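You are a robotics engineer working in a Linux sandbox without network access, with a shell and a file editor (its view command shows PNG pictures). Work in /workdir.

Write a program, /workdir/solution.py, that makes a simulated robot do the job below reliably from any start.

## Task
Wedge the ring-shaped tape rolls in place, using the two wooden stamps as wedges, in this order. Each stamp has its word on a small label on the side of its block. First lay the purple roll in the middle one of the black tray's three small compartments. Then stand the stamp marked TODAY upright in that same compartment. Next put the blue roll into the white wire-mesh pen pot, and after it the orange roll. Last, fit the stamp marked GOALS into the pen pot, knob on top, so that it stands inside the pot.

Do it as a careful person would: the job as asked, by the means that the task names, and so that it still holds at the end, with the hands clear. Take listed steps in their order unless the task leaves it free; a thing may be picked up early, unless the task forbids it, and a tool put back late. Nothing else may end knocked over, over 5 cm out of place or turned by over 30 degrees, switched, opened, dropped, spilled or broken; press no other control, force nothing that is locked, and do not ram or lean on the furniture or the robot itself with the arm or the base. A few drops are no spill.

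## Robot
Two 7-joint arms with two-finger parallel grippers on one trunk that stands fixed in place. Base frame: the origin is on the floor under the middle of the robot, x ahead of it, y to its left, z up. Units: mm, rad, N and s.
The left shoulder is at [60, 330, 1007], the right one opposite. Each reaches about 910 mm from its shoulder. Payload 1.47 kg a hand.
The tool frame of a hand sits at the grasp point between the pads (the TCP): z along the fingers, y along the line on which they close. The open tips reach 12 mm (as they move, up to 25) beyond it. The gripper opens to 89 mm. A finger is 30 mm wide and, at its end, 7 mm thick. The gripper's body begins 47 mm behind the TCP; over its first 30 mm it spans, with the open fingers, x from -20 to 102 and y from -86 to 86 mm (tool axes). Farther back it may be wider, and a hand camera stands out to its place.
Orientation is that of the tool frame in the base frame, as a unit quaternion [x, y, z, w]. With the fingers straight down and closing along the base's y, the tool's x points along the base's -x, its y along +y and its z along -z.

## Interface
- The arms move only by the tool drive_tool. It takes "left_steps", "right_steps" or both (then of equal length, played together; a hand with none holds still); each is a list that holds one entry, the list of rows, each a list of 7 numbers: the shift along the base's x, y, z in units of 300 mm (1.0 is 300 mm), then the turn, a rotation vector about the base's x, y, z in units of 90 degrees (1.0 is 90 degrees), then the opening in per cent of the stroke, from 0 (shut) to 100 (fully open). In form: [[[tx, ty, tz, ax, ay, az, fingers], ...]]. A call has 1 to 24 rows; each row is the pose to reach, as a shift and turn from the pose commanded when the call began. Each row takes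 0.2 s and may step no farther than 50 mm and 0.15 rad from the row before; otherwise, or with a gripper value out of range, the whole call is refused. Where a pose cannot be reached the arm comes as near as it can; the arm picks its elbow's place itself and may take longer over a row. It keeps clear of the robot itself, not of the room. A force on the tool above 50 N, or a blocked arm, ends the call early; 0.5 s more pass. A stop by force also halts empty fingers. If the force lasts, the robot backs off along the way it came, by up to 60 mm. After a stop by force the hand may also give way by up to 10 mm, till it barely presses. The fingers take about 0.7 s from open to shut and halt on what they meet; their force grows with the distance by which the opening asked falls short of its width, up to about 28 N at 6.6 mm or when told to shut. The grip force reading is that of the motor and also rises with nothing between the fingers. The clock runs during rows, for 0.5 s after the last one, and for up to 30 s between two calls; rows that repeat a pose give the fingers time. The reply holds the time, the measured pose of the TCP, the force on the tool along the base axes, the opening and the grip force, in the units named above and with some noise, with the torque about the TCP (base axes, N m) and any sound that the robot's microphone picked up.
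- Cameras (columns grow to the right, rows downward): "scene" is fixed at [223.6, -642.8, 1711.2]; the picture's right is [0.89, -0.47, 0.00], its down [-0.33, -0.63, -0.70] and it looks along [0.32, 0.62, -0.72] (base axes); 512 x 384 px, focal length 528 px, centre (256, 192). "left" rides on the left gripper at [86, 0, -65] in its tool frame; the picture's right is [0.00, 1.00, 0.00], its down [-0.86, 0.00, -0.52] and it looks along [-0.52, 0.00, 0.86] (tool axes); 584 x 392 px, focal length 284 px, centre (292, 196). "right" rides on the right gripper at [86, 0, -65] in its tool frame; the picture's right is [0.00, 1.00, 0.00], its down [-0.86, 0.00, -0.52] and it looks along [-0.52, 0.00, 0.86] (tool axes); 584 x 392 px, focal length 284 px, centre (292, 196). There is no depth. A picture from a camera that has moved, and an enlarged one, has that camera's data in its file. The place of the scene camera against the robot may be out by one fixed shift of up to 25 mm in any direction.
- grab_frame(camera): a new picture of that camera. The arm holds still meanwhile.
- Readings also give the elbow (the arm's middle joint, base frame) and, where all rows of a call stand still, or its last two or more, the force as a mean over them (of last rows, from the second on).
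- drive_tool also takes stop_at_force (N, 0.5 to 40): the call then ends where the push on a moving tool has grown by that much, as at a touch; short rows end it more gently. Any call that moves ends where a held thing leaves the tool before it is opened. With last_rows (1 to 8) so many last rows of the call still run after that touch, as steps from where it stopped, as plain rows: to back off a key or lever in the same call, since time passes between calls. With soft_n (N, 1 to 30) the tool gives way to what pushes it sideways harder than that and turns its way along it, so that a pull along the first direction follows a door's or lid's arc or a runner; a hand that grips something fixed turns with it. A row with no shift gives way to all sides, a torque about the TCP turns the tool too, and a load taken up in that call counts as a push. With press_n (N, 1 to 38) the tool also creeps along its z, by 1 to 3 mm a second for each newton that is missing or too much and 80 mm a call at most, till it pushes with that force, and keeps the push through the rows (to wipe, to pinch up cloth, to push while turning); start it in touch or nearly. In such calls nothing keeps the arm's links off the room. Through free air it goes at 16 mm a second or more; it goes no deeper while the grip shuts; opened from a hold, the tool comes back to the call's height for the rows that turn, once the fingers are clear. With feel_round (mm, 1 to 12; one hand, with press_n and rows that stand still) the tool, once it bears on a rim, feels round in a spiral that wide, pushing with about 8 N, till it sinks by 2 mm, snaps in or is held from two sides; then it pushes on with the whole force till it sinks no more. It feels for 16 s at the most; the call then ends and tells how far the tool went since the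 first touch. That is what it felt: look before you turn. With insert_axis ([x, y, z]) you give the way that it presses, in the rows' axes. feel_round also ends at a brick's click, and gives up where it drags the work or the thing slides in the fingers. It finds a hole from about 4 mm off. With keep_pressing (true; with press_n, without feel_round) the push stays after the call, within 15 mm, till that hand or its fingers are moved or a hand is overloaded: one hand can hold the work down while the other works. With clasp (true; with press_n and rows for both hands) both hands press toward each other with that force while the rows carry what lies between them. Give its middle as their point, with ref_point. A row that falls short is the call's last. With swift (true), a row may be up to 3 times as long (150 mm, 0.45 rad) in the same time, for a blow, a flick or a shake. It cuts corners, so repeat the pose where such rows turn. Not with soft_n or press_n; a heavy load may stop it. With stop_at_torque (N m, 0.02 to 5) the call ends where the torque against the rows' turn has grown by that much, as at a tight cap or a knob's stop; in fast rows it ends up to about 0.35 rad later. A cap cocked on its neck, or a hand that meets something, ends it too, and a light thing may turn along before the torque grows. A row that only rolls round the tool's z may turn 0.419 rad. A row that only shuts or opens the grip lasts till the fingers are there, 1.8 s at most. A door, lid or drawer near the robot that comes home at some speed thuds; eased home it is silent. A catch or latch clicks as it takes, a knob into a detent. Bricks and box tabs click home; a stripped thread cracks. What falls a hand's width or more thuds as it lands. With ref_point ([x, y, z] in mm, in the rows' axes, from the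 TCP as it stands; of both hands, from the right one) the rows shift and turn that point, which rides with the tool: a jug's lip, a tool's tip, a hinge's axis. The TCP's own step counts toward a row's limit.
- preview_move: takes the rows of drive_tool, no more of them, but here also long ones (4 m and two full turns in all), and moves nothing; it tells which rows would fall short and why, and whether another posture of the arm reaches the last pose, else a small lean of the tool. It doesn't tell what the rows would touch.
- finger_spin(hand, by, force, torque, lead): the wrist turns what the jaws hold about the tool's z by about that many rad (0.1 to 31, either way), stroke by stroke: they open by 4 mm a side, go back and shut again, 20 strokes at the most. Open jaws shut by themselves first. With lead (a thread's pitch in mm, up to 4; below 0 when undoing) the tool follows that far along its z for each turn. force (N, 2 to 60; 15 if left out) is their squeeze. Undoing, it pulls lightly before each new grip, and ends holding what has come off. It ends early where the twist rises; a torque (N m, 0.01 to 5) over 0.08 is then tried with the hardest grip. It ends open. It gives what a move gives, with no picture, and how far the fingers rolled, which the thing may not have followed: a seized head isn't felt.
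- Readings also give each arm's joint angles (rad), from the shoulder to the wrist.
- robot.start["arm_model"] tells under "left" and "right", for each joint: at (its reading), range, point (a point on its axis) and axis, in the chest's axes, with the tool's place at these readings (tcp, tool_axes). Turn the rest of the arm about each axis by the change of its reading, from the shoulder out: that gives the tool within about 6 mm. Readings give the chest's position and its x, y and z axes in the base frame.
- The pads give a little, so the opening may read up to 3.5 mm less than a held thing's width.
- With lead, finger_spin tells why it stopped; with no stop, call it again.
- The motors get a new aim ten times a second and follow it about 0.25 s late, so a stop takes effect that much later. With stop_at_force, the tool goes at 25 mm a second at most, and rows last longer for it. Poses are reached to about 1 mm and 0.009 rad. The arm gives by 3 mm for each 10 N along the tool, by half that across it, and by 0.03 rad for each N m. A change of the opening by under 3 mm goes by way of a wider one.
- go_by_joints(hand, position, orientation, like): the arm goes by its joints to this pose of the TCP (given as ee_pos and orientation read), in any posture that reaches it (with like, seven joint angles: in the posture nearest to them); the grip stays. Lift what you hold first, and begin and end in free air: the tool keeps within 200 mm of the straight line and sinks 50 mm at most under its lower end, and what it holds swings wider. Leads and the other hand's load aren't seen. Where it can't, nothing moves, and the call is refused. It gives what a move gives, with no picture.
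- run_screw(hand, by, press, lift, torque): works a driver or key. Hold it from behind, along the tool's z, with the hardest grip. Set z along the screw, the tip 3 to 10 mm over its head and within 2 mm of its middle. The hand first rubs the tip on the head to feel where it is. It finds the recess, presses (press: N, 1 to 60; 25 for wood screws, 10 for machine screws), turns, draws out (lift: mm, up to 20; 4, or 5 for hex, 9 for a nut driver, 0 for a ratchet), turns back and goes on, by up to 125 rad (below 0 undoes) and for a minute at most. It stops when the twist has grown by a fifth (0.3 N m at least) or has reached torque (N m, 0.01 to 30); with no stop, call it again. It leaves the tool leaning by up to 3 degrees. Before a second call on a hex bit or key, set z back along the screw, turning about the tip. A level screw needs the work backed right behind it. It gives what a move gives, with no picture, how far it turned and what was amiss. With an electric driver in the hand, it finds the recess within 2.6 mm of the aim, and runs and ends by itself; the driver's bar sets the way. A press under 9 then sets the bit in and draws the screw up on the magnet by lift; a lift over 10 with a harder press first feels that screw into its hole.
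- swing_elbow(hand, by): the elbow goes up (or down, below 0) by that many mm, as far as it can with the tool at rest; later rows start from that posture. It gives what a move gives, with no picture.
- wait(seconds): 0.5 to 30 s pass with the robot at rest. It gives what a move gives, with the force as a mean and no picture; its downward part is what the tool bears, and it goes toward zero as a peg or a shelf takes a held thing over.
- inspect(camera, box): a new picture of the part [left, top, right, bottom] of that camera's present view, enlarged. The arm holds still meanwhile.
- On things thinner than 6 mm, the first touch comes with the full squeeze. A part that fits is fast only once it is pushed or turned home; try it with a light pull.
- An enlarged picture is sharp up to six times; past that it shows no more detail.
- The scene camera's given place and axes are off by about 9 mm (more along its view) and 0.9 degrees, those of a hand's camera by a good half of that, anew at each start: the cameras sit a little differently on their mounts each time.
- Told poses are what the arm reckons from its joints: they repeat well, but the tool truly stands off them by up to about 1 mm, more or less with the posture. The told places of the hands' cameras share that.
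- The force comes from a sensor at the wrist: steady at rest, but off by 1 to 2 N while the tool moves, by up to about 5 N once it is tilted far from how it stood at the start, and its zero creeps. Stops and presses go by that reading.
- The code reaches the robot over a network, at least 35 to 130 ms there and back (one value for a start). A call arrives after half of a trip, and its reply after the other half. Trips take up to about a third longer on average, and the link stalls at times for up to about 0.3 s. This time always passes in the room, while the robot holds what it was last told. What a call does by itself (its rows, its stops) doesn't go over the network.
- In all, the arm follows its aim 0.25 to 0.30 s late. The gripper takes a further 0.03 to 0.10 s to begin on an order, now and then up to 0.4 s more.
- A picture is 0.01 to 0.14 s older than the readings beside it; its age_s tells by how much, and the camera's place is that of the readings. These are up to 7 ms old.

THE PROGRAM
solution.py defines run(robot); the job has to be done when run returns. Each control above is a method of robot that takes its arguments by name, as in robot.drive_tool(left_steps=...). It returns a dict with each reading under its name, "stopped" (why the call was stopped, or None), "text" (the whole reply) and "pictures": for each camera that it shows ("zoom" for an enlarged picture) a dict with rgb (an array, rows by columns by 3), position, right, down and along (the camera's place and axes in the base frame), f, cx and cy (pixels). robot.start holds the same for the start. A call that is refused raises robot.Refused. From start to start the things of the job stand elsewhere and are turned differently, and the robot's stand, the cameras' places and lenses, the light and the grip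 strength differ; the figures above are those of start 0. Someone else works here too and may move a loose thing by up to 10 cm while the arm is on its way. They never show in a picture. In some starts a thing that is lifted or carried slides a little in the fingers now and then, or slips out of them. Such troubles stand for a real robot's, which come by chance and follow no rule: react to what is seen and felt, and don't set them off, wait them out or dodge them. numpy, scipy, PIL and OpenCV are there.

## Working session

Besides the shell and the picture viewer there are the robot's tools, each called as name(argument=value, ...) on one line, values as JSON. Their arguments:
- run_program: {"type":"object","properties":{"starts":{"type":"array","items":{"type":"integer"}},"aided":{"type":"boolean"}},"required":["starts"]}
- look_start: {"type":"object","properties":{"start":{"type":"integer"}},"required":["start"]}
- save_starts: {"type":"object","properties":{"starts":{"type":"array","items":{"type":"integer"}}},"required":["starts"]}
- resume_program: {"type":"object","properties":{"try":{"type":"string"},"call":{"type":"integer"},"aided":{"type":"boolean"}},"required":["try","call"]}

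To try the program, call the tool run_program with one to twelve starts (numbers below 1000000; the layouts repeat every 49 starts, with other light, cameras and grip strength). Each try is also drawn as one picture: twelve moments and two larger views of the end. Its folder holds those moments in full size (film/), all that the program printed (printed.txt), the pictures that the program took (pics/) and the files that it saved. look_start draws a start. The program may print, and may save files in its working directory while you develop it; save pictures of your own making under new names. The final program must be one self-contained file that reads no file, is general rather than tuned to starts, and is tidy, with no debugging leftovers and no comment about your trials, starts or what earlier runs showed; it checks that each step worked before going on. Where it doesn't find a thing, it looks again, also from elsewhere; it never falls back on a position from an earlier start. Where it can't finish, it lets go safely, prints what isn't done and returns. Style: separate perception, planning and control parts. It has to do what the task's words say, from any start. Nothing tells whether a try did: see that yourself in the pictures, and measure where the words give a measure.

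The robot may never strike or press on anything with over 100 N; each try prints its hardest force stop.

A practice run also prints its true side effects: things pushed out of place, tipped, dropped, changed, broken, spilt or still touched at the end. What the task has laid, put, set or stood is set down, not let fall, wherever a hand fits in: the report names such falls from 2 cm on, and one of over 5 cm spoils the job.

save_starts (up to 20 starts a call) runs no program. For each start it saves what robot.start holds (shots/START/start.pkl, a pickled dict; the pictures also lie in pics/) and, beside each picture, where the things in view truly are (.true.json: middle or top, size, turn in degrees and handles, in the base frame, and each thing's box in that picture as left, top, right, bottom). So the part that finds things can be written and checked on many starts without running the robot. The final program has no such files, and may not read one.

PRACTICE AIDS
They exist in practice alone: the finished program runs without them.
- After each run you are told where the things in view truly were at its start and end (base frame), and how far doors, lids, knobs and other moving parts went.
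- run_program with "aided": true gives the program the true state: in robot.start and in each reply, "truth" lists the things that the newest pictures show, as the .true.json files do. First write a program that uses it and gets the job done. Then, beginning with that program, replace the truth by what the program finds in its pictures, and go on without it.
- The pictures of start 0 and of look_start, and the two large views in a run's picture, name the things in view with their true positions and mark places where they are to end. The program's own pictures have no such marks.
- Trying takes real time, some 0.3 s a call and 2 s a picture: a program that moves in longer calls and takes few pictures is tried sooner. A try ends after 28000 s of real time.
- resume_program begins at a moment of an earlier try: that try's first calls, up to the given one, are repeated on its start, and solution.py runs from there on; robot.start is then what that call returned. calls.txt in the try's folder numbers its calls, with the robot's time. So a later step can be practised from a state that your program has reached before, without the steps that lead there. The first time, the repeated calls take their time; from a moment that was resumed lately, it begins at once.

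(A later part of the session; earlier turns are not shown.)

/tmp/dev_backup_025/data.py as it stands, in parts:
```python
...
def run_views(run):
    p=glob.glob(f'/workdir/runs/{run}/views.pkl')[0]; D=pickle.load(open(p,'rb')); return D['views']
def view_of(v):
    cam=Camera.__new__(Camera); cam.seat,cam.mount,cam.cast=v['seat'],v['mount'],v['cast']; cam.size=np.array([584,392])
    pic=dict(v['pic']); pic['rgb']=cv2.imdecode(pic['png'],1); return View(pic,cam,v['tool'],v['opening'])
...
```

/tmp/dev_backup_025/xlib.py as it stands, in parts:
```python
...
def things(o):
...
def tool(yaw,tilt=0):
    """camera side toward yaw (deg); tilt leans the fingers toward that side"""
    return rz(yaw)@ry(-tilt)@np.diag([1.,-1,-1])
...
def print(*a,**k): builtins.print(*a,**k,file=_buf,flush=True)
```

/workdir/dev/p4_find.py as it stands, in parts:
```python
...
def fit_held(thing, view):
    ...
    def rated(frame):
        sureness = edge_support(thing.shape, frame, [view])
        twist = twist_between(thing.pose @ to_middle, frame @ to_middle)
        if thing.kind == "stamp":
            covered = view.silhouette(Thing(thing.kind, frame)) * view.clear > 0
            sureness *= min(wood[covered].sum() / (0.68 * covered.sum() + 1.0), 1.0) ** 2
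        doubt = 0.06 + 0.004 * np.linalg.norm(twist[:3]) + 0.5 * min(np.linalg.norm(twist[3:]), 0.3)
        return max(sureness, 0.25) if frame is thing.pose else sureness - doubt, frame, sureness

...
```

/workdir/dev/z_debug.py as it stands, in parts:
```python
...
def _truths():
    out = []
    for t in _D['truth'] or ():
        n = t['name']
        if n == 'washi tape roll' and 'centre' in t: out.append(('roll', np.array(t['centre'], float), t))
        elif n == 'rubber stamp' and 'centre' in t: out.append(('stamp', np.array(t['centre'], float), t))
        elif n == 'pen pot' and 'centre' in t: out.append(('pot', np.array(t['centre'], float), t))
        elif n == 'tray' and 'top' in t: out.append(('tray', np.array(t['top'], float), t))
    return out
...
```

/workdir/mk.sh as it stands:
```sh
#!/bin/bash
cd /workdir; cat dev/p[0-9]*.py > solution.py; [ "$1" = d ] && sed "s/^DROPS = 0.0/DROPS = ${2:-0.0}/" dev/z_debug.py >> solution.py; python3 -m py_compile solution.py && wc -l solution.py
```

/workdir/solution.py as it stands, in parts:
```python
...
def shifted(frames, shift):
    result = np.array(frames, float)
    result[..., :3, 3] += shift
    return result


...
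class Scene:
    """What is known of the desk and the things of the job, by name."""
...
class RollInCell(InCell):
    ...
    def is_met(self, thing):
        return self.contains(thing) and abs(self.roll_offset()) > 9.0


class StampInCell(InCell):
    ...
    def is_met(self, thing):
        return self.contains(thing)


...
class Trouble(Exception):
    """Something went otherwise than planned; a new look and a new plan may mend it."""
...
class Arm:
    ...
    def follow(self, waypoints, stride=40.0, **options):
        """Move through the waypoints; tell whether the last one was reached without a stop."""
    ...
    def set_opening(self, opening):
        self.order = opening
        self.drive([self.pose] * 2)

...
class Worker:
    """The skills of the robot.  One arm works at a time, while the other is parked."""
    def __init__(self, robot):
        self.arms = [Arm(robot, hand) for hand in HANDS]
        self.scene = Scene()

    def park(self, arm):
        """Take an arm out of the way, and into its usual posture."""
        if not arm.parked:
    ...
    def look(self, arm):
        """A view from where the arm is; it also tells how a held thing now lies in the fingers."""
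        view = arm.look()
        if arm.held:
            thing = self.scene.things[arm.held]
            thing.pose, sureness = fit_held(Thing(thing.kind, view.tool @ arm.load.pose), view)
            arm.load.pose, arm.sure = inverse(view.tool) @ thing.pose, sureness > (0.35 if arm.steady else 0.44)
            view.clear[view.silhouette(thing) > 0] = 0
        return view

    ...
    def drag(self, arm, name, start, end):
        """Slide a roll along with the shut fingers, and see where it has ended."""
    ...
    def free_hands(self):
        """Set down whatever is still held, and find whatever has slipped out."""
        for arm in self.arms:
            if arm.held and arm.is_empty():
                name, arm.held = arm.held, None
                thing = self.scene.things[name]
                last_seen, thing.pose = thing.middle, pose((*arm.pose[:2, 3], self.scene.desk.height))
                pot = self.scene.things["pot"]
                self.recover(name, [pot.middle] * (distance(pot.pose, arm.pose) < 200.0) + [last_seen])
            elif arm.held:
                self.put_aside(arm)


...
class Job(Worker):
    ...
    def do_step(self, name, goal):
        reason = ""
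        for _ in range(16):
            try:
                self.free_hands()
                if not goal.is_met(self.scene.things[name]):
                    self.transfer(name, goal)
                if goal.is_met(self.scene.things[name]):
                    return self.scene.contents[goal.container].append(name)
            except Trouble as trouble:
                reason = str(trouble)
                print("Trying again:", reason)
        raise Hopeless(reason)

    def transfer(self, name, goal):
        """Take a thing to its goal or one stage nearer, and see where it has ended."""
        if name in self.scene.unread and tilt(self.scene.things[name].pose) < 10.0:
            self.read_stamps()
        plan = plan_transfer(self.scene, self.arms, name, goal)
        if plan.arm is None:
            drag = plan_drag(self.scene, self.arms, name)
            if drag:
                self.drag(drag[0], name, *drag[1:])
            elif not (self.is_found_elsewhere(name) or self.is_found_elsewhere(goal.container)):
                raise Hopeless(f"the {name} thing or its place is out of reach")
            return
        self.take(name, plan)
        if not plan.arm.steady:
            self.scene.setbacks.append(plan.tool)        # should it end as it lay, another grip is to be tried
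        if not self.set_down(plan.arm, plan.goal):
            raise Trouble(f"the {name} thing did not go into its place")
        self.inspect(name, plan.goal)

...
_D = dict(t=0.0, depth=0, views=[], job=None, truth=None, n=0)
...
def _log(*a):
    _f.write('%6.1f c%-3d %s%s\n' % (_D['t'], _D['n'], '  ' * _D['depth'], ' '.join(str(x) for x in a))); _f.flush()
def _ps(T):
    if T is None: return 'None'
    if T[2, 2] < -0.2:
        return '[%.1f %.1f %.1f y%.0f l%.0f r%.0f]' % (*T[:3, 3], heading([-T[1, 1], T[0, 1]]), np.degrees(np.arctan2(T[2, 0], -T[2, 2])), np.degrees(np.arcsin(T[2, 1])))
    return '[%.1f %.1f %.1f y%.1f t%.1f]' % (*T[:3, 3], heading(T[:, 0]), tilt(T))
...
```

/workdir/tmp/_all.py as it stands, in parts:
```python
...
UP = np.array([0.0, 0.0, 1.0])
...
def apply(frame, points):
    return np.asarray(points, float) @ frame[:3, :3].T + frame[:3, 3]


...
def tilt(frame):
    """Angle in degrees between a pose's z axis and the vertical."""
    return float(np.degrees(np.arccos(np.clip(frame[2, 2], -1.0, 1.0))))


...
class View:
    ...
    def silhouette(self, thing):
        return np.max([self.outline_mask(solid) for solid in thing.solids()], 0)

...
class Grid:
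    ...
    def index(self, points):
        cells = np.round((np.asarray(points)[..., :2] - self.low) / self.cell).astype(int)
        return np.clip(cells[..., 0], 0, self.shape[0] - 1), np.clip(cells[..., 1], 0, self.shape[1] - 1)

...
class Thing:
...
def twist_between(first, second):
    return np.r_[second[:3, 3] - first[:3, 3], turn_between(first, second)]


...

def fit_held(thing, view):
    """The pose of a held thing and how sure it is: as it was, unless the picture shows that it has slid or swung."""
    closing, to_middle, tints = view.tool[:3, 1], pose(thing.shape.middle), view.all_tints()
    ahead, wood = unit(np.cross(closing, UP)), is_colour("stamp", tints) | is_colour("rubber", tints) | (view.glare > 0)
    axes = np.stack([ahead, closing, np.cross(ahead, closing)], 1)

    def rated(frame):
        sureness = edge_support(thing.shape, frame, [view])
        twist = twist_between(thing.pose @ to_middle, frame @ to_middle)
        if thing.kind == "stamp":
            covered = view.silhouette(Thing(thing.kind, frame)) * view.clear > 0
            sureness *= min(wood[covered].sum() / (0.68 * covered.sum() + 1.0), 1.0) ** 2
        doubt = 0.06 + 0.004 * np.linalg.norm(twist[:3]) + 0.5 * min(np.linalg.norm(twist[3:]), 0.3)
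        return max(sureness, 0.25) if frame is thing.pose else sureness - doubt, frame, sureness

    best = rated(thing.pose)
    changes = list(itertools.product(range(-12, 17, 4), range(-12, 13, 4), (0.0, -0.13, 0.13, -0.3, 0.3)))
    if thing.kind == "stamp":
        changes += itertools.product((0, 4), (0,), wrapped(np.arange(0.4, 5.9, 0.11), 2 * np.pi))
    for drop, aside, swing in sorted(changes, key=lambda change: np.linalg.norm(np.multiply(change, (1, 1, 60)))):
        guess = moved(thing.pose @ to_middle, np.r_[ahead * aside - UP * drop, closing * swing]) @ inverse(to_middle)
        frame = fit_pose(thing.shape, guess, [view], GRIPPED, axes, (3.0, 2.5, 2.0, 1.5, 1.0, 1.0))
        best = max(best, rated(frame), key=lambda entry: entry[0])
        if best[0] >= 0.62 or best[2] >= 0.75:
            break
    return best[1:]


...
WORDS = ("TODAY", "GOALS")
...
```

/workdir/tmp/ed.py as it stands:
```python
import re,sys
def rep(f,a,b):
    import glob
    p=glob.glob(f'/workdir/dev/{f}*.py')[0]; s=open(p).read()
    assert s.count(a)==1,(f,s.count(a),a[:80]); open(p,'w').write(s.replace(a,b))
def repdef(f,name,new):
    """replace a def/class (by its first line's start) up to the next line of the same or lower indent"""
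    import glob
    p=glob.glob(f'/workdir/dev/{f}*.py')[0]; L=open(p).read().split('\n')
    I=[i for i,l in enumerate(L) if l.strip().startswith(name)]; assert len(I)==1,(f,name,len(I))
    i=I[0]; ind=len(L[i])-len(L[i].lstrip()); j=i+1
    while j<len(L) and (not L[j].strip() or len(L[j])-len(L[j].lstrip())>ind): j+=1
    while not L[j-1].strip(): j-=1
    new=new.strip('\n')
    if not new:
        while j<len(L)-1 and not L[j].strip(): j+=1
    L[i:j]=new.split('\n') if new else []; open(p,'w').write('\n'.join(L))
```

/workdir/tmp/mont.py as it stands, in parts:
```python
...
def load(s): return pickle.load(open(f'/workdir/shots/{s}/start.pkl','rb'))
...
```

View /workdir/tmp/v.png

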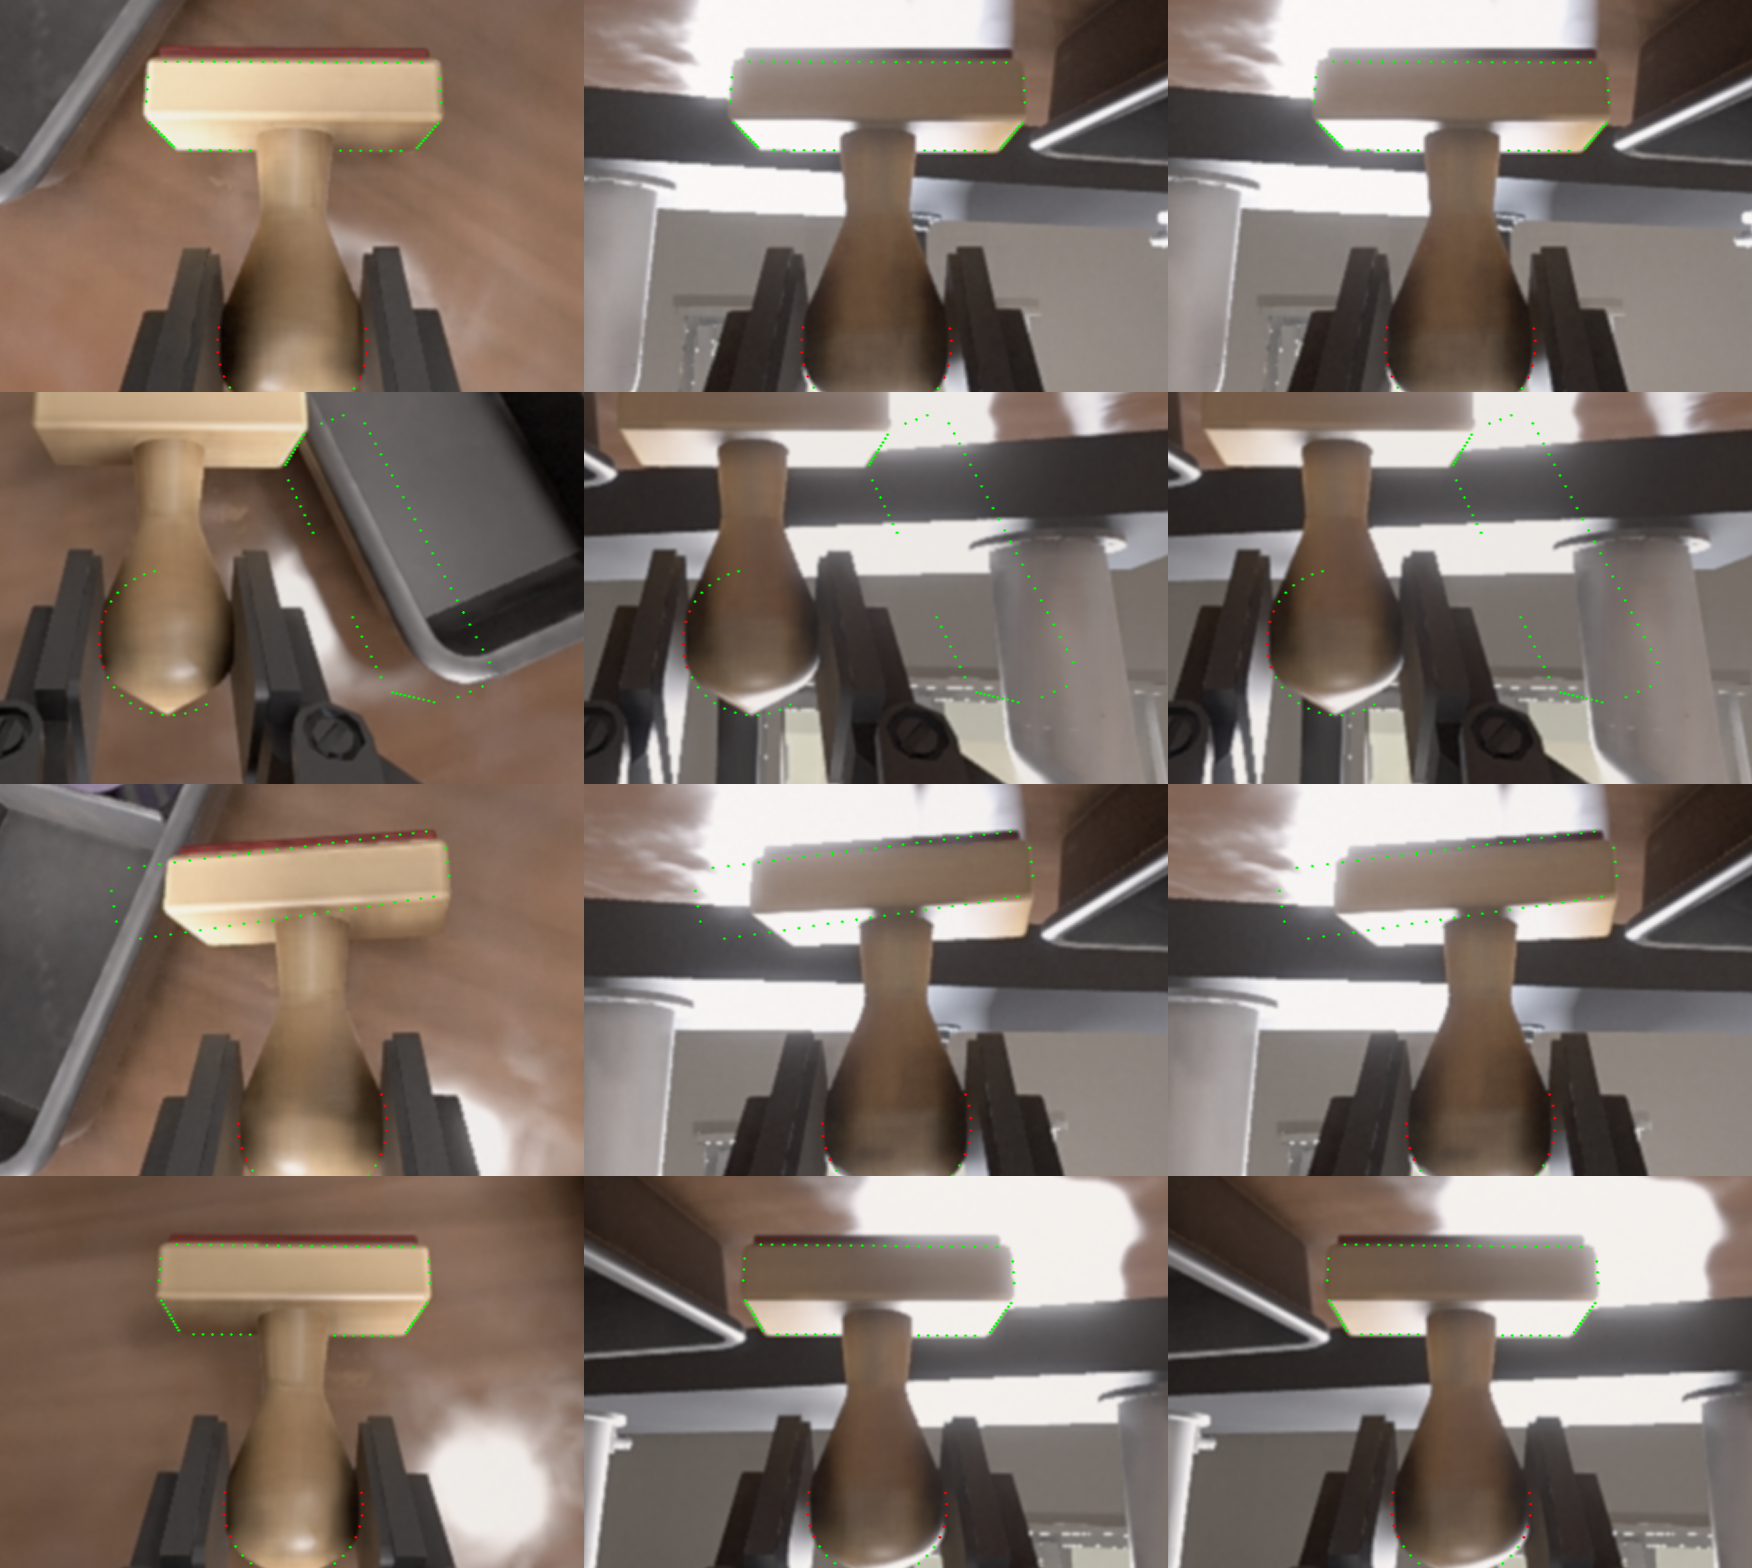

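```bash
cd /workdir/tmp && cp ../dev/p4_find.py /tmp/p4_old.py && cat > e53.py <<'EOF'
from ed import *
rep('p4','''            covered = view.silhouette(Thing(thing.kind, frame)) * view.clear > 0
            sureness *= min(wood[covered].sum() / (0.68 * covered.sum() + 1.0), 1.0) ** 2
''','''            # It should have the wood's colour, but deep shade takes that away: very clear edges make up for it.
            covered = view.silhouette(Thing(thing.kind, frame)) * view.clear > 0
            woodiness = min(wood[covered].sum() / (0.68 * covered.sum() + 1.0), 1.0)
            sureness = max(sureness * woodiness ** 2, sureness - 0.22)
''')
EOF
python3 e53.py && cd .. && python3 tmp/w21.py | cut -c1-120 && cat tmp/w16.py; ls runs | cut -c1-3 | uniq -c | tail -14
```

```text
{'tray': array([593.61,   7.28, 748.52]), 'pot': array([761.27, 210.23, 748.53]), 'purple': array([ 576.19, -168.7 ,  74
209 lying 0.90 lifted 0.83 guess tilt 0.5 edge 0.81 wood 0.47 fit tilt 0.5 sure 0.59 edge 0.81 tint [4.39 0.23 0.24] [49
240 lying 0.68 lifted 0.04 guess tilt 68.0 edge 0.13 wood 0.15 fit tilt 68.0 sure 0.01 edge 0.13 tint [4.5  0.02 0.02] [
274 lying 0.51 lifted 0.60 guess tilt 23.0 edge 0.50 wood 0.43 fit tilt 20.0 sure 0.41 edge 0.63 tint [4.44 0.21 0.2 ] [
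362 lying 0.87 lifted 0.83 guess tilt 0.6 edge 0.78 wood 0.34 fit tilt 0.6 sure 0.56 edge 0.78 tint [4.31 0.22 0.2 ] [ 5
385 lying 0.66 lifted 0.64 guess tilt 1.3 edge 0.77 wood 0.97 fit tilt 1.3 sure 0.77 edge 0.77 tint [4.59 0.26 0.4 ] [46
import sys; sys.path.insert(0,'/workdir/dev'); sys.path.insert(0,'/workdir/tmp')
import data
from data import *
from w11 import fresh
runs={}
for p in sorted(glob.glob('/workdir/runs/0[12]*/views.pkl')):
    r=p.split('/')[-2]
    if int(r[:3])>=13 and 'explore' in open(p[:-9]+'log.txt').readline(): runs[int(r.split('start')[1])]=r
items=[(s,runs.get(s)) for s in sorted(set(runs)|set(SV))]
orig=data.find_standing
def spy(kind,views,area,floor,allowed=lambda t:True,least=SEEN):
    shape=SHAPES[kind]; out=[]
    g=((sc,Thing(kind,fr)) for sc,fr in pattern_matches(shape,views,area,floor))
    for k,(sc,gu) in enumerate(itertools.islice(((sc,gu) for sc,gu in g if allowed(gu) and has_its_colour(gu,views)),6)):
        t,s=refit(gu,views); out.append((s,k,t))
    LOG.append((kind,out)); return orig(kind,views,area,floor,allowed,least)
data.find_standing=spy
for s,run in items[int(sys.argv[1])::2]:
    if run: W,_=fresh(run)
    else: V,T=survey_views(s); W=V['left']+V['right']
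    LOG=[]; S=Scene(); S.take_in(W); L=true_things(truth(s)); txt=[]
    for kind,out in LOG:
        ok=lambda t: min(distance(t.pose,u.pose) for u in L if u.kind==kind)<8
        txt.append(kind[:3]+' '+','.join('%.0f%s'%(100*a,'#%d'%k if k>1 else '') for a,k,t in out if ok(t))+'/%.0f'%(100*max([a for a,k,t in out if not ok(t)]+[0])))
    txt+=['F %s %s'%(kind,t.pose[:2,3].round()) for kind,out in LOG for a,k,t in out if a>0.42 and min(distance(t.pose,u.pose) for u in L if u.kind==kind)>8]+['%.0f z%.1f'%(100*edge_support(SHAPES['tray'],S.things['tray'].pose,W),S.desk.height)]
    e=max(min(distance(t.pose,u.pose) for u in L if u.kind==t.kind) for t in S.things.values())
    print(s,S.missing(),*txt,'err %.1f'%e,sep=' | ',flush=True)
      1 014
      1 015
      1 016
      1 017
      4 018
      6 019
      6 020
     11 021
      6 022
     12 023
     12 024
     12 025
      6 026
      1 027
```

```bash
cd /workdir && cat > tmp/w22.py <<'EOF'
import sys; sys.path.insert(0,'/workdir/dev')
import data
from data import *
src=open('/tmp/p4_old.py').read(); i=src.index('def fit_held'); j=src.index('# =====',i)
g=dict(vars(data)); exec(src[i:j],g); old=g['fit_held']
P=[p for p in sorted(glob.glob('/workdir/runs/0[12]*/views.pkl')) if int(p.split('/')[-2][:3])>=17][int(sys.argv[1])::2]
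n=0
for p in P:
    r=p.split('/')[-2]
    for k,v in enumerate(run_views(r)):
        if v['held'] in WORDS and v['load'] is not None and 'zoom' not in str(v['pic'].get('name','')) and v['pic']['f']<400:
            view=view_of(v); th=Thing('stamp',view.tool@v['load'])
            a,sa=old(th,view); b,sb=fit_held(th,view); n+=1
            tw=twist_between(a,b); d=np.linalg.norm(tw[:3])
            if d>1 or (sa>0.44)!=(sb>0.44) or (sa>0.35)!=(sb>0.35) or sb<0.5:
                T=[np.array(t['centre']) for t in v['truth'] or () if t['name']=='rubber stamp' and 'centre' in t]
                e=lambda f:min([np.linalg.norm(apply(f,UP*39)-c) for c in T]+[999])
                print(r,k,'old %.2f err %.1f tilt %.0f | new %.2f err %.1f tilt %.0f'%(sa,e(a),tilt(a),sb,e(b),tilt(b)),flush=True)
print('views',n)
EOF
(timeout 560 python3 tmp/w22.py 0 > tmp/o0.txt 2>&1 & timeout 560 python3 tmp/w22.py 1 > tmp/o1.txt 2>&1; wait); cat tmp/o0.txt tmp/o1.txt
```

```text
019_start12 30 old 0.16 err 3.1 tilt 118 | new 0.16 err 3.1 tilt 118
019_start12 31 old 0.15 err 3.2 tilt 118 | new 0.15 err 3.2 tilt 118
019_start12 32 old 0.28 err 2.6 tilt 118 | new 0.28 err 2.6 tilt 118
019_start12 33 old 0.41 err 9.9 tilt 117 | new 0.41 err 9.9 tilt 117
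019_start12 34 old 0.19 err 7.6 tilt 118 | new 0.19 err 7.6 tilt 118
019_start12 35 old 0.17 err 7.0 tilt 117 | new 0.17 err 7.0 tilt 117
019_start12 36 old 0.18 err 7.8 tilt 117 | new 0.18 err 7.8 tilt 117
019_start12 37 old 0.18 err 9.7 tilt 118 | new 0.18 err 9.7 tilt 118
019_start12 38 old 0.18 err 12.0 tilt 118 | new 0.18 err 12.0 tilt 118
019_start12 39 old 0.18 err 11.3 tilt 117 | new 0.18 err 11.3 tilt 117
019_start12 40 old 0.19 err 11.6 tilt 118 | new 0.19 err 11.6 tilt 118
019_start12 41 old 0.18 err 12.1 tilt 118 | new 0.18 err 12.1 tilt 118
019_start12 42 old 0.19 err 11.5 tilt 118 | new 0.19 err 11.5 tilt 118
019_start12 43 old 0.18 err 11.7 tilt 117 | new 0.18 err 11.7 tilt 117
019_start12 44 old 0.20 err 11.8 tilt 117 | new 0.20 err 11.8 tilt 117
019_start12 45 old 0.19 err 10.8 tilt 117 | new 0.19 err 10.8 tilt 117
019_start12 46 old 0.11 err 15.9 tilt 118 | new 0.11 err 15.9 tilt 118
022_start37 41 old 0.47 err 5.2 tilt 96 | new 0.47 err 5.2 tilt 96
025_start68 90 old 0.48 err 0.8 tilt 124 | new 0.48 err 0.8 tilt 124
views 276
views 233
```

```bash
cd /workdir && cp -r dev /tmp/dev_backup_027 && ./mk.sh d 0.6
```

```text
2335 solution.py
```

run_program(starts=[80,68,81,85,87,88], aided=true)

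```text
start 80: the program ran to its end; ended at 429 s after 221 calls; force stops 0; side effects: none; picture: runs/029_start80/film.png
truly, at the start (base frame, mm): washi tape roll middle [576.0, -169.0, 760.0], turned 160.0 degrees; tray top [596.0, -66.0, 754.0], turned 1.0 degrees; rubber stamp middle [535.0, -294.0, 789.0], turned -161.0 degrees; washi tape roll middle [382.0, 211.0, 757.0], turned 38.0 degrees; pen pot middle [762.0, 210.0, 799.0], turned -94.0 degrees; washi tape roll middle [383.0, 563.0, 755.0], turned -166.0 degrees; rubber stamp middle [427.0, -314.0, 789.0], turned -140.0 degrees; pen pot top [762.0, 210.0, 754.0], turned -94.0 degrees; drawer tray middle [594.0, 7.0, 767.0], turned 1.0 degrees
truly, at the end (base frame, mm): washi tape roll middle [618.0, -66.0, 764.0], turned 158.0 degrees; tray top [596.0, -66.0, 754.0], turned 1.0 degrees; rubber stamp middle [582.0, -67.0, 793.0], turned 91.0 degrees; washi tape roll middle [775.0, 208.0, 761.0], turned 77.0 degrees; pen pot middle [760.0, 210.0, 799.0], turned -95.0 degrees; washi tape roll middle [770.0, 208.0, 774.0], turned 175.0 degrees; rubber stamp middle [761.0, 208.0, 818.0], turned 135.0 degrees
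truly, parts that move: pink sticker book cover turns from 0 (shut) to 180 (open) degrees: -0 at the start, -0 to -0 on the way, -0 at the end; key ring turns from 0 (shut) to 120 (open) degrees: -3.5 at the start, -3.5 to -3.5 on the way, -3.5 at the end; zip pull turns from 0 (shut) to 25 (open) degrees: -5.5 at the start, -5.5 to -5.5 on the way, -5.5 at the end; white memo book cover turns from 0 (shut) to 180 (open) degrees: -0 at the start, -0 to -0 on the way, -0 at the end; yellow notebook cover turns from 0 (shut) to 180 (open) degrees: 0 at the start, 0 to 0 on the way, 0 at the end; grey notebook cover turns from 0 (shut) to 180 (open) degrees: -0 at the start, -0 to -0 on the way, -0 at the end; black sticker album cover turns from 0 (shut) to 180 (open) degrees: -0 at the start, -0 to -0 on the way, -0 at the end
Trying again: test drop
Trying again: the TODAY thing slipped out
Trying again: test drop
Trying again: test drop
Trying again: test drop

start 68: the program ran to its end; ended at 286 s after 137 calls; force stops 0; side effects: washi purple was dropped, not set down; washi tape roll was let fall 7 cm into its place; picture: runs/029_start68/film.png
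truly, at the start (base frame, mm): washi tape roll middle [694.0, -274.0, 760.0], turned -79.0 degrees; tray top [572.0, -6.0, 754.0], turned 179.0 degrees; rubber stamp middle [517.0, -484.0, 789.0], turned -75.0 degrees; washi tape roll middle [560.0, 233.0, 757.0], turned 170.0 degrees; pen pot middle [655.0, 179.0, 799.0], turned 172.0 degrees; washi tape roll middle [698.0, 517.0, 755.0], turned 8.0 degrees; rubber stamp middle [592.0, -505.0, 789.0], turned -152.0 degrees; pen pot top [655.0, 179.0, 754.0], turned 172.0 degrees; drawer tray middle [571.0, -79.0, 767.0], turned 179.0 degrees
truly, at the end (base frame, mm): washi tape roll middle [550.0, 1.0, 764.0], turned -72.0 degrees; tray top [572.0, -6.0, 754.0], turned 179.0 degrees; rubber stamp middle [586.0, -7.0, 793.0], turned -91.0 degrees; washi tape roll middle [653.0, 178.0, 761.0], turned 171.0 degrees; pen pot middle [655.0, 179.0, 799.0], turned 172.0 degrees; washi tape roll middle [653.0, 178.0, 774.0], turned 8.0 degrees; rubber stamp middle [655.0, 178.0, 818.0], turned -45.0 degrees; pen pot top [655.0, 179.0, 754.0], turned 172.0 degrees
truly, parts that move: pink sticker book cover turns from 0 (shut) to 180 (open) degrees: -0 at the start, -0 to -0 on the way, -0 at the end; key ring turns from 0 (shut) to 120 (open) degrees: -3.5 at the start, -3.5 to -3.5 on the way, -3.5 at the end; zip pull turns from 0 (shut) to 25 (open) degrees: -5.5 at the start, -5.5 to -5.5 on the way, -5.5 at the end; white memo book cover turns from 0 (shut) to 180 (open) degrees: -0 at the start, -0 to -0 on the way, -0 at the end; yellow notebook cover turns from 0 (shut) to 180 (open) degrees: 0 at the start, 0 to 0 on the way, 0 at the end; grey notebook cover turns from 0 (shut) to 180 (open) degrees: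 -0 at the start, -0 to -0 on the way, -0 at the end
Trying again: test drop

start 81: the program ran to its end; ended at 484 s after 218 calls; force stops 0; side effects: none; picture: runs/029_start81/film.png
truly, at the start (base frame, mm): washi tape roll middle [646.0, -228.0, 760.0], turned -154.0 degrees; tray top [502.0, -17.0, 754.0], turned -86.0 degrees; rubber stamp middle [391.0, -328.0, 789.0], turned -112.0 degrees; washi tape roll middle [402.0, 234.0, 757.0], turned -147.0 degrees; pen pot middle [782.0, 118.0, 799.0], turned -148.0 degrees; washi tape roll middle [495.0, 522.0, 755.0], turned 123.0 degrees; rubber stamp middle [540.0, -350.0, 789.0], turned 91.0 degrees; pen pot top [782.0, 118.0, 754.0], turned -148.0 degrees; drawer tray middle [575.0, -12.0, 767.0], turned -86.0 degrees
truly, at the end (base frame, mm): washi tape roll middle [504.0, -42.0, 764.0], turned -52.0 degrees; tray top [502.0, -18.0, 754.0], turned -86.0 degrees; rubber stamp middle [501.0, -5.0, 793.0], turned -175.0 degrees; pen pot middle [782.0, 117.0, 799.0], turned -148.0 degrees; rubber stamp middle [781.0, 118.0, 818.0], turned 105.0 degrees
truly, parts that move: pink sticker book cover turns from 0 (shut) to 180 (open) degrees: -0 at the start, -0 to -0 on the way, -0 at the end; key ring turns from 0 (shut) to 120 (open) degrees: -3.5 at the start, -3.5 to -3.5 on the way, -3.5 at the end; zip pull turns from 0 (shut) to 25 (open) degrees: -5.5 at the start, -5.5 to -5.5 on the way, -5.5 at the end; lobster clasp turns from 0 (shut) to 110 (open) degrees: -1.4 at the start, -1.4 to -1.4 on the way, -1.4 at the end; white memo book cover turns from 0 (shut) to 180 (open) degrees: -0 at the start, -0 to -0 on the way, -0 at the end; black sticker album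 cover turns from 0 (shut) to 180 (open) degrees: -0 at the start, -0 to -0 on the way, -0 at the end; yellow notebook cover turns from 0 (shut) to 180 (open) degrees: 0 at the start, 0 to 0 on the way, 0 at the end; grey notebook cover turns from 0 (shut) to 180 (open) degrees: -0 at the start, -0 to -0 on the way, -0 at the end
Trying again: test drop
Trying again: test drop
Trying again: the TODAY thing slipped out

start 85: the program ran to its end; ended at 485 s after 227 calls; force stops 0; side effects: none; picture: runs/029_start85/film.png
truly, at the start (base frame, mm): washi tape roll middle [600.0, -240.0, 760.0], turned 63.0 degrees; tray top [854.0, -8.0, 754.0], turned 82.0 degrees; rubber stamp middle [455.0, -388.0, 789.0], turned 69.0 degrees; washi tape roll middle [469.0, 173.0, 757.0], turned 149.0 degrees; pen pot middle [608.0, 332.0, 799.0], turned -5.0 degrees; washi tape roll middle [464.0, 336.0, 755.0], turned 5.0 degrees; rubber stamp middle [460.0, -148.0, 789.0], turned -90.0 degrees; pen pot top [608.0, 332.0, 754.0], turned -5.0 degrees
truly, at the end (base frame, mm): washi tape roll middle [858.0, 15.0, 764.0], turned -164.0 degrees; tray top [854.0, -8.0, 754.0], turned 82.0 degrees; rubber stamp middle [853.0, -21.0, 793.0], turned 172.0 degrees; pen pot middle [609.0, 332.0, 799.0], turned -5.0 degrees; washi tape roll middle [608.0, 333.0, 774.0], turned -52.0 degrees; rubber stamp middle [608.0, 331.0, 818.0], turned 60.0 degrees; pen pot top [609.0, 332.0, 754.0], turned -5.0 degrees
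truly, parts that move: pink sticker book cover turns from 0 (shut) to 180 (open) degrees: -0 at the start, -0 to -0 on the way, -0 at the end; key ring turns from 0 (shut) to 120 (open) degrees: -3.5 at the start, -3.5 to -3.5 on the way, -3.5 at the end; zip pull turns from 0 (shut) to 25 (open) degrees: -5.5 at the start, -5.5 to -5.5 on the way, -5.5 at the end; white memo book cover turns from 0 (shut) to 180 (open) degrees: -0 at the start, -0 to -0 on the way, -0 at the end; yellow notebook cover turns from 0 (shut) to 180 (open) degrees: 0 at the start, 0 to 0 on the way, 0 at the end; grey notebook cover turns from 0 (shut) to 180 (open) degrees: -0 at the start, -0 to -0 on the way, -0 at the end
Trying again: the grip on the purple thing failed
Trying again: test drop
Trying again: test drop
Trying again: test drop

start 87: the program ran to its end; ended at 835 s after 359 calls; force stops 0; side effects: none; picture: runs/029_start87/film.png
truly, at the start (base frame, mm): washi tape roll middle [744.0, -328.0, 760.0], turned -168.0 degrees; tray top [693.0, -24.0, 754.0], turned 158.0 degrees; rubber stamp middle [647.0, -402.0, 789.0], turned 69.0 degrees; washi tape roll middle [673.0, 215.0, 757.0], turned -93.0 degrees; pen pot middle [641.0, 391.0, 799.0], turned -101.0 degrees; washi tape roll middle [544.0, 350.0, 755.0], turned -14.0 degrees; rubber stamp middle [599.0, -581.0, 789.0], turned -154.0 degrees; pen pot top [641.0, 391.0, 754.0], turned -101.0 degrees
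truly, at the end (base frame, mm): washi tape roll middle [669.0, -16.0, 764.0], turned -122.0 degrees; tray top [690.0, -24.0, 754.0], turned 159.0 degrees; rubber stamp middle [702.0, -28.0, 793.0], turned -112.0 degrees; pen pot middle [641.0, 391.0, 799.0], turned -102.0 degrees; rubber stamp middle [642.0, 390.0, 818.0], turned -75.0 degrees; pen pot top [641.0, 391.0, 754.0], turned -102.0 degrees
truly, parts that move: yellow notebook cover turns from 0 (shut) to 180 (open) degrees: 0 at the start, 0 to 0 on the way, 0 at the end; zip pull turns from 0 (shut) to 25 (open) degrees: -5.5 at the start, -5.5 to -5.5 on the way, -5.5 at the end; white memo book cover turns from 0 (shut) to 180 (open) degrees: -0 at the start, -0 to -0 on the way, -0 at the end; grey notebook cover turns from 0 (shut) to 180 (open) degrees: -0 at the start, -0 to -0 on the way, -0 at the end; black sticker album cover turns from 0 (shut) to 180 (open) degrees: -0 at the start, -0 to -0 on the way, -0 at the end; pink sticker book cover turns from 0 (shut) to 180 (open) degrees: -0 at the start, -0 to -0 on the way, -0 at the end; lobster clasp turns from 0 (shut) to 110 (open) degrees: -1.4 at the start, -1.4 to -1.4 on the way, -1.4 at the end
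Trying again: test drop
Trying again: the grip on the purple thing failed
Trying again: the grip on the purple thing failed
Trying again: test drop
Trying again: test drop

start 88: the program ran to its end; ended at 557 s after 255 calls; force stops 0; side effects: none; picture: runs/029_start88/film.png
truly, at the start (base frame, mm): washi tape roll middle [522.0, -182.0, 760.0], turned -148.0 degrees; tray top [467.0, 100.0, 754.0], turned 154.0 degrees; rubber stamp middle [576.0, -274.0, 789.0], turned 111.0 degrees; washi tape roll middle [441.0, 291.0, 757.0], turned -36.0 degrees; pen pot middle [698.0, 213.0, 799.0], turned 78.0 degrees; washi tape roll middle [433.0, 473.0, 755.0], turned -179.0 degrees; rubber stamp middle [322.0, -281.0, 789.0], turned -125.0 degrees; pen pot top [698.0, 213.0, 754.0], turned 78.0 degrees; drawer tray middle [435.0, 34.0, 767.0], turned 154.0 degrees
truly, at the end (base frame, mm): washi tape roll middle [487.0, 89.0, 764.0], turned 140.0 degrees; tray top [467.0, 98.0, 754.0], turned 154.0 degrees; rubber stamp middle [455.0, 105.0, 793.0], turned -116.0 degrees; pen pot middle [698.0, 213.0, 799.0], turned 78.0 degrees; rubber stamp middle [697.0, 212.0, 818.0], turned 60.0 degrees; pen pot top [698.0, 213.0, 754.0], turned 78.0 degrees; index card middle [548.0, 460.0, 750.0], its own corners [[511.0, 512.0, 750.0], [511.0, 407.0, 750.0], [585.0, 407.0, 750.0], [585.0, 512.0, 750.0]], 100% lying open
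truly, parts that move: pink sticker book cover turns from 0 (shut) to 180 (open) degrees: -0 at the start, -0 to -0 on the way, -0 at the end; zip pull turns from 0 (shut) to 25 (open) degrees: -5.5 at the start, -5.5 to -5.5 on the way, -5.5 at the end; key ring turns from 0 (shut) to 120 (open) degrees: -3.5 at the start, -3.5 to -3.5 on the way, -3.5 at the end; lobster clasp turns from 0 (shut) to 110 (open) degrees: -1.4 at the start, -1.4 to -1.4 on the way, -1.4 at the end; white memo book cover turns from 0 (shut) to 180 (open) degrees: -0 at the start, -0 to -0 on the way, -0 at the end; yellow notebook cover turns from 0 (shut) to 180 (open) degrees: 0 at the start, 0 to 0 on the way, 0 at the end; flowered planner strap turns from 0 (shut) to 90 (open) degrees: -0 at the start, -0 to -0 on the way, -0 at the end; grey notebook cover turns from 0 (shut) to 180 (open) degrees: -0 at the start, -0 to -0 on the way, -0 at the end
Trying again: the purple thing was moved
Trying again: the purple thing was moved
Trying again: test drop
Trying again: test drop
Trying again: test drop
Trying again: test drop
```

```bash
cd /workdir/tmp && cat > e54.py <<'EOF'
from ed import *
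rep('p6','''        self.scene = Scene()

    def park''','''        self.scene = Scene()
        self.fallen = set()                          # things that slipped out and have not been set down since

    def park''')
rep('p6','''        thing = self.scene.things[arm.held]
        thing.pose, arm.held = arm.pose @ arm.load.pose, None
''','''        thing = self.scene.things[arm.held]
        self.fallen.discard(arm.held)
        thing.pose, arm.held = arm.pose @ arm.load.pose, None
''')
rep('p6','''                name, arm.held = arm.held, None
                thing = self.scene.things[name]
''','''                name, arm.held = arm.held, None
                self.fallen.add(name)
                thing = self.scene.things[name]
''')
rep('p6','''                if not goal.is_met(self.scene.things[name]):
                    self.transfer(name, goal)
                if goal.is_met(self.scene.things[name]):
''','''                if not self.is_done(name, goal):
                    self.transfer(name, goal)
                if self.is_done(name, goal):
''')
rep('p6','''    def transfer(self, name, goal):
''','''    def is_done(self, name, goal):
        """Whether a thing is in its place; one that only fell into its compartment is still to be set down there."""
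        return goal.is_met(self.scene.things[name]) and not (isinstance(goal, InCell) and name in self.fallen)

    def transfer(self, name, goal):
''')
rep('p6','''                self.drag(drag[0], name, *drag[1:])
            elif not''','''                self.drag(drag[0], name, *drag[1:])
            elif goal.is_met(self.scene.things[name]):
                self.fallen.discard(name)
            elif not''')
EOF
python3 e54.py && cd .. && ./mk.sh d && cat >> solution.py <<'EOF'

_lw = Worker.lower
def _lower(self, arm, goal, target):
    if isinstance(goal, RollInCell) and not _D.get('fell'):
        _D['fell'] = 1
        arm.follow([shifted(arm.pose, UP * 25)]); _log('DROP', arm.held, _ps(arm.pose @ arm.load.pose))
        name, arm.held = arm.held, None
        arm.set_opening(60.0); arm.follow([shifted(arm.pose, UP * 50)]); arm.set_opening(0.0); arm.held = name
        raise Trouble('test drop')
    return _lw(self, arm, goal, target)
Worker.lower = _lower
EOF
python3 -m py_compile solution.py
```

```text
2344 solution.py
```

run_program(starts=[68,71,76,85], aided=true)

```text
start 68: the program ran to its end; ended at 403 s after 185 calls; force stops 0; side effects: washi purple was dropped, not set down; washi tape roll was let fall 6 cm into its place; picture: runs/030_start68/film.png
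truly, at the start (base frame, mm): washi tape roll middle [694.0, -274.0, 760.0], turned -79.0 degrees; tray top [572.0, -6.0, 754.0], turned 179.0 degrees; rubber stamp middle [517.0, -484.0, 789.0], turned -75.0 degrees; washi tape roll middle [560.0, 233.0, 757.0], turned 170.0 degrees; pen pot middle [655.0, 179.0, 799.0], turned 172.0 degrees; washi tape roll middle [698.0, 517.0, 755.0], turned 8.0 degrees; rubber stamp middle [592.0, -505.0, 789.0], turned -152.0 degrees; pen pot top [655.0, 179.0, 754.0], turned 172.0 degrees; drawer tray middle [571.0, -79.0, 767.0], turned 179.0 degrees
truly, at the end (base frame, mm): washi tape roll middle [595.0, -6.0, 764.0], turned -74.0 degrees; tray top [572.0, -6.0, 754.0], turned 179.0 degrees; rubber stamp middle [559.0, -6.0, 793.0], turned -91.0 degrees; washi tape roll middle [661.0, 178.0, 761.0], turned 174.0 degrees; pen pot middle [661.0, 179.0, 799.0], turned 175.0 degrees; washi tape roll middle [660.0, 177.0, 774.0], turned 10.0 degrees; rubber stamp middle [664.0, 179.0, 818.0], turned -94.0 degrees; pen pot top [661.0, 179.0, 754.0], turned 175.0 degrees
truly, parts that move: pink sticker book cover turns from 0 (shut) to 180 (open) degrees: -0 at the start, -0 to -0 on the way, -0 at the end; key ring turns from 0 (shut) to 120 (open) degrees: -3.5 at the start, -3.5 to -3.5 on the way, -3.5 at the end; zip pull turns from 0 (shut) to 25 (open) degrees: -5.5 at the start, -5.5 to -5.5 on the way, -5.5 at the end; white memo book cover turns from 0 (shut) to 180 (open) degrees: -0 at the start, -0 to -0 on the way, -0 at the end; yellow notebook cover turns from 0 (shut) to 180 (open) degrees: 0 at the start, 0 to 0 on the way, 0 at the end; grey notebook cover turns from 0 (shut) to 180 (open) degrees: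 -0 at the start, -0 to -0 on the way, -0 at the end
Trying again: test drop
Trying again: the GOALS thing did not go into its place

start 71: the program ran to its end; ended at 616 s after 261 calls; force stops 0; side effects: washi purple was dropped, not set down; washi tape roll was let fall 6 cm into its place; picture: runs/030_start71/film.png
truly, at the start (base frame, mm): washi tape roll middle [664.0, -204.0, 760.0], turned -154.0 degrees; tray top [782.0, -55.0, 754.0], turned 20.0 degrees; rubber stamp middle [463.0, -361.0, 789.0], turned -174.0 degrees; washi tape roll middle [502.0, 258.0, 757.0], turned 148.0 degrees; pen pot middle [616.0, 349.0, 799.0], turned -37.0 degrees; washi tape roll middle [437.0, 460.0, 755.0], turned -157.0 degrees; rubber stamp middle [617.0, -340.0, 789.0], turned 99.0 degrees; pen pot top [616.0, 349.0, 754.0], turned -37.0 degrees
truly, at the end (base frame, mm): washi tape roll middle [759.0, -65.0, 764.0], turned 116.0 degrees; tray top [781.0, -55.0, 754.0], turned 20.0 degrees; rubber stamp middle [793.0, -52.0, 793.0], turned -71.0 degrees; pen pot middle [616.0, 349.0, 799.0], turned -37.0 degrees; rubber stamp middle [617.0, 349.0, 818.0], turned 120.0 degrees; pen pot top [616.0, 350.0, 754.0], turned -37.0 degrees
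truly, parts that move: pink sticker book cover turns from 0 (shut) to 180 (open) degrees: -0 at the start, -0 to -0 on the way, -0 at the end; white memo book cover turns from 0 (shut) to 180 (open) degrees: -0 at the start, -0 to -0 on the way, -0 at the end; yellow notebook cover turns from 0 (shut) to 180 (open) degrees: 0 at the start, 0 to 0 on the way, 0 at the end; grey notebook cover turns from 0 (shut) to 180 (open) degrees: -0 at the start, -0 to -0 on the way, -0 at the end
Trying again: test drop
Trying again: the purple thing did not go into its place
Trying again: the TODAY thing slipped out
Trying again: the TODAY thing slipped out

start 76: the program ran to its end; ended at 340 s after 164 calls; force stops 0; side effects: washi purple was dropped, not set down; washi tape roll was let fall 6 cm into its place; picture: runs/030_start76/film.png
truly, at the start (base frame, mm): washi tape roll middle [646.0, -347.0, 760.0], turned 0.0 degrees; tray top [808.0, -78.0, 754.0], turned 81.0 degrees; rubber stamp middle [517.0, -253.0, 789.0], turned -86.0 degrees; washi tape roll middle [563.0, 216.0, 757.0], turned 179.0 degrees; pen pot middle [503.0, 81.0, 799.0], turned -21.0 degrees; washi tape roll middle [554.0, 438.0, 755.0], turned -144.0 degrees; rubber stamp middle [443.0, -270.0, 789.0], turned -131.0 degrees; pen pot top [503.0, 81.0, 754.0], turned -21.0 degrees
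truly, at the end (base frame, mm): washi tape roll middle [812.0, -53.0, 764.0], turned 138.0 degrees; tray top [808.0, -76.0, 754.0], turned 81.0 degrees; rubber stamp middle [806.0, -88.0, 793.0], turned -8.0 degrees; washi tape roll middle [502.0, 79.0, 761.0], turned 168.0 degrees; pen pot middle [503.0, 80.0, 799.0], turned -22.0 degrees; washi tape roll middle [502.0, 78.0, 774.0], turned -147.0 degrees; rubber stamp middle [503.0, 80.0, 818.0], turned -120.0 degrees; pen pot top [503.0, 80.0, 754.0], turned -22.0 degrees
truly, parts that move: zip pull turns from 0 (shut) to 25 (open) degrees: -5.5 at the start, -5.5 to -5.5 on the way, -5.5 at the end; yellow notebook cover turns from 0 (shut) to 180 (open) degrees: 0 at the start, 0 to 0 on the way, 0 at the end; grey notebook cover turns from 0 (shut) to 180 (open) degrees: -0 at the start, -0 to -0 on the way, -0 at the end; key ring turns from 0 (shut) to 120 (open) degrees: -3.5 at the start, -3.5 to -3.5 on the way, -3.5 at the end; black sticker album cover turns from 0 (shut) to 180 (open) degrees: -0 at the start, -0 to -0 on the way, -0 at the end; white memo book cover turns from 0 (shut) to 180 (open) degrees: -0 at the start, -0 to -0 on the way, -0 at the end; pink sticker book cover turns from 0 (shut) to 180 (open) degrees: -0 at the start, -0 to -0 on the way, -0 at the end
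Trying again: test drop

start 85: the program ran to its end; ended at 342 s after 159 calls; force stops 0; side effects: washi purple was dropped, not set down; washi tape roll was let fall 6 cm into its place; picture: runs/030_start85/film.png
truly, at the start (base frame, mm): washi tape roll middle [600.0, -240.0, 760.0], turned 63.0 degrees; tray top [854.0, -8.0, 754.0], turned 82.0 degrees; rubber stamp middle [455.0, -388.0, 789.0], turned 69.0 degrees; washi tape roll middle [469.0, 173.0, 757.0], turned 149.0 degrees; pen pot middle [608.0, 332.0, 799.0], turned -5.0 degrees; washi tape roll middle [464.0, 336.0, 755.0], turned 5.0 degrees; rubber stamp middle [460.0, -148.0, 789.0], turned -90.0 degrees; pen pot top [608.0, 332.0, 754.0], turned -5.0 degrees
truly, at the end (base frame, mm): washi tape roll middle [858.0, 15.0, 764.0], turned -177.0 degrees; tray top [854.0, -8.0, 754.0], turned 82.0 degrees; rubber stamp middle [853.0, -21.0, 793.0], turned 172.0 degrees; pen pot middle [608.0, 332.0, 799.0], turned -5.0 degrees; rubber stamp middle [607.0, 332.0, 818.0], turned -91.0 degrees; pen pot top [608.0, 332.0, 754.0], turned -5.0 degrees
truly, parts that move: pink sticker book cover turns from 0 (shut) to 180 (open) degrees: -0 at the start, -0 to -0 on the way, -0 at the end; key ring turns from 0 (shut) to 120 (open) degrees: -3.5 at the start, -3.5 to -3.5 on the way, -3.5 at the end; zip pull turns from 0 (shut) to 25 (open) degrees: -5.5 at the start, -5.5 to -5.5 on the way, -5.5 at the end; white memo book cover turns from 0 (shut) to 180 (open) degrees: -0 at the start, -0 to -0 on the way, -0 at the end; yellow notebook cover turns from 0 (shut) to 180 (open) degrees: 0 at the start, 0 to 0 on the way, 0 at the end; grey notebook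 cover turns from 0 (shut) to 180 (open) degrees: -0 at the start, -0 to -0 on the way, -0 at the end
Trying again: test drop
Trying again: the blue thing was moved
```

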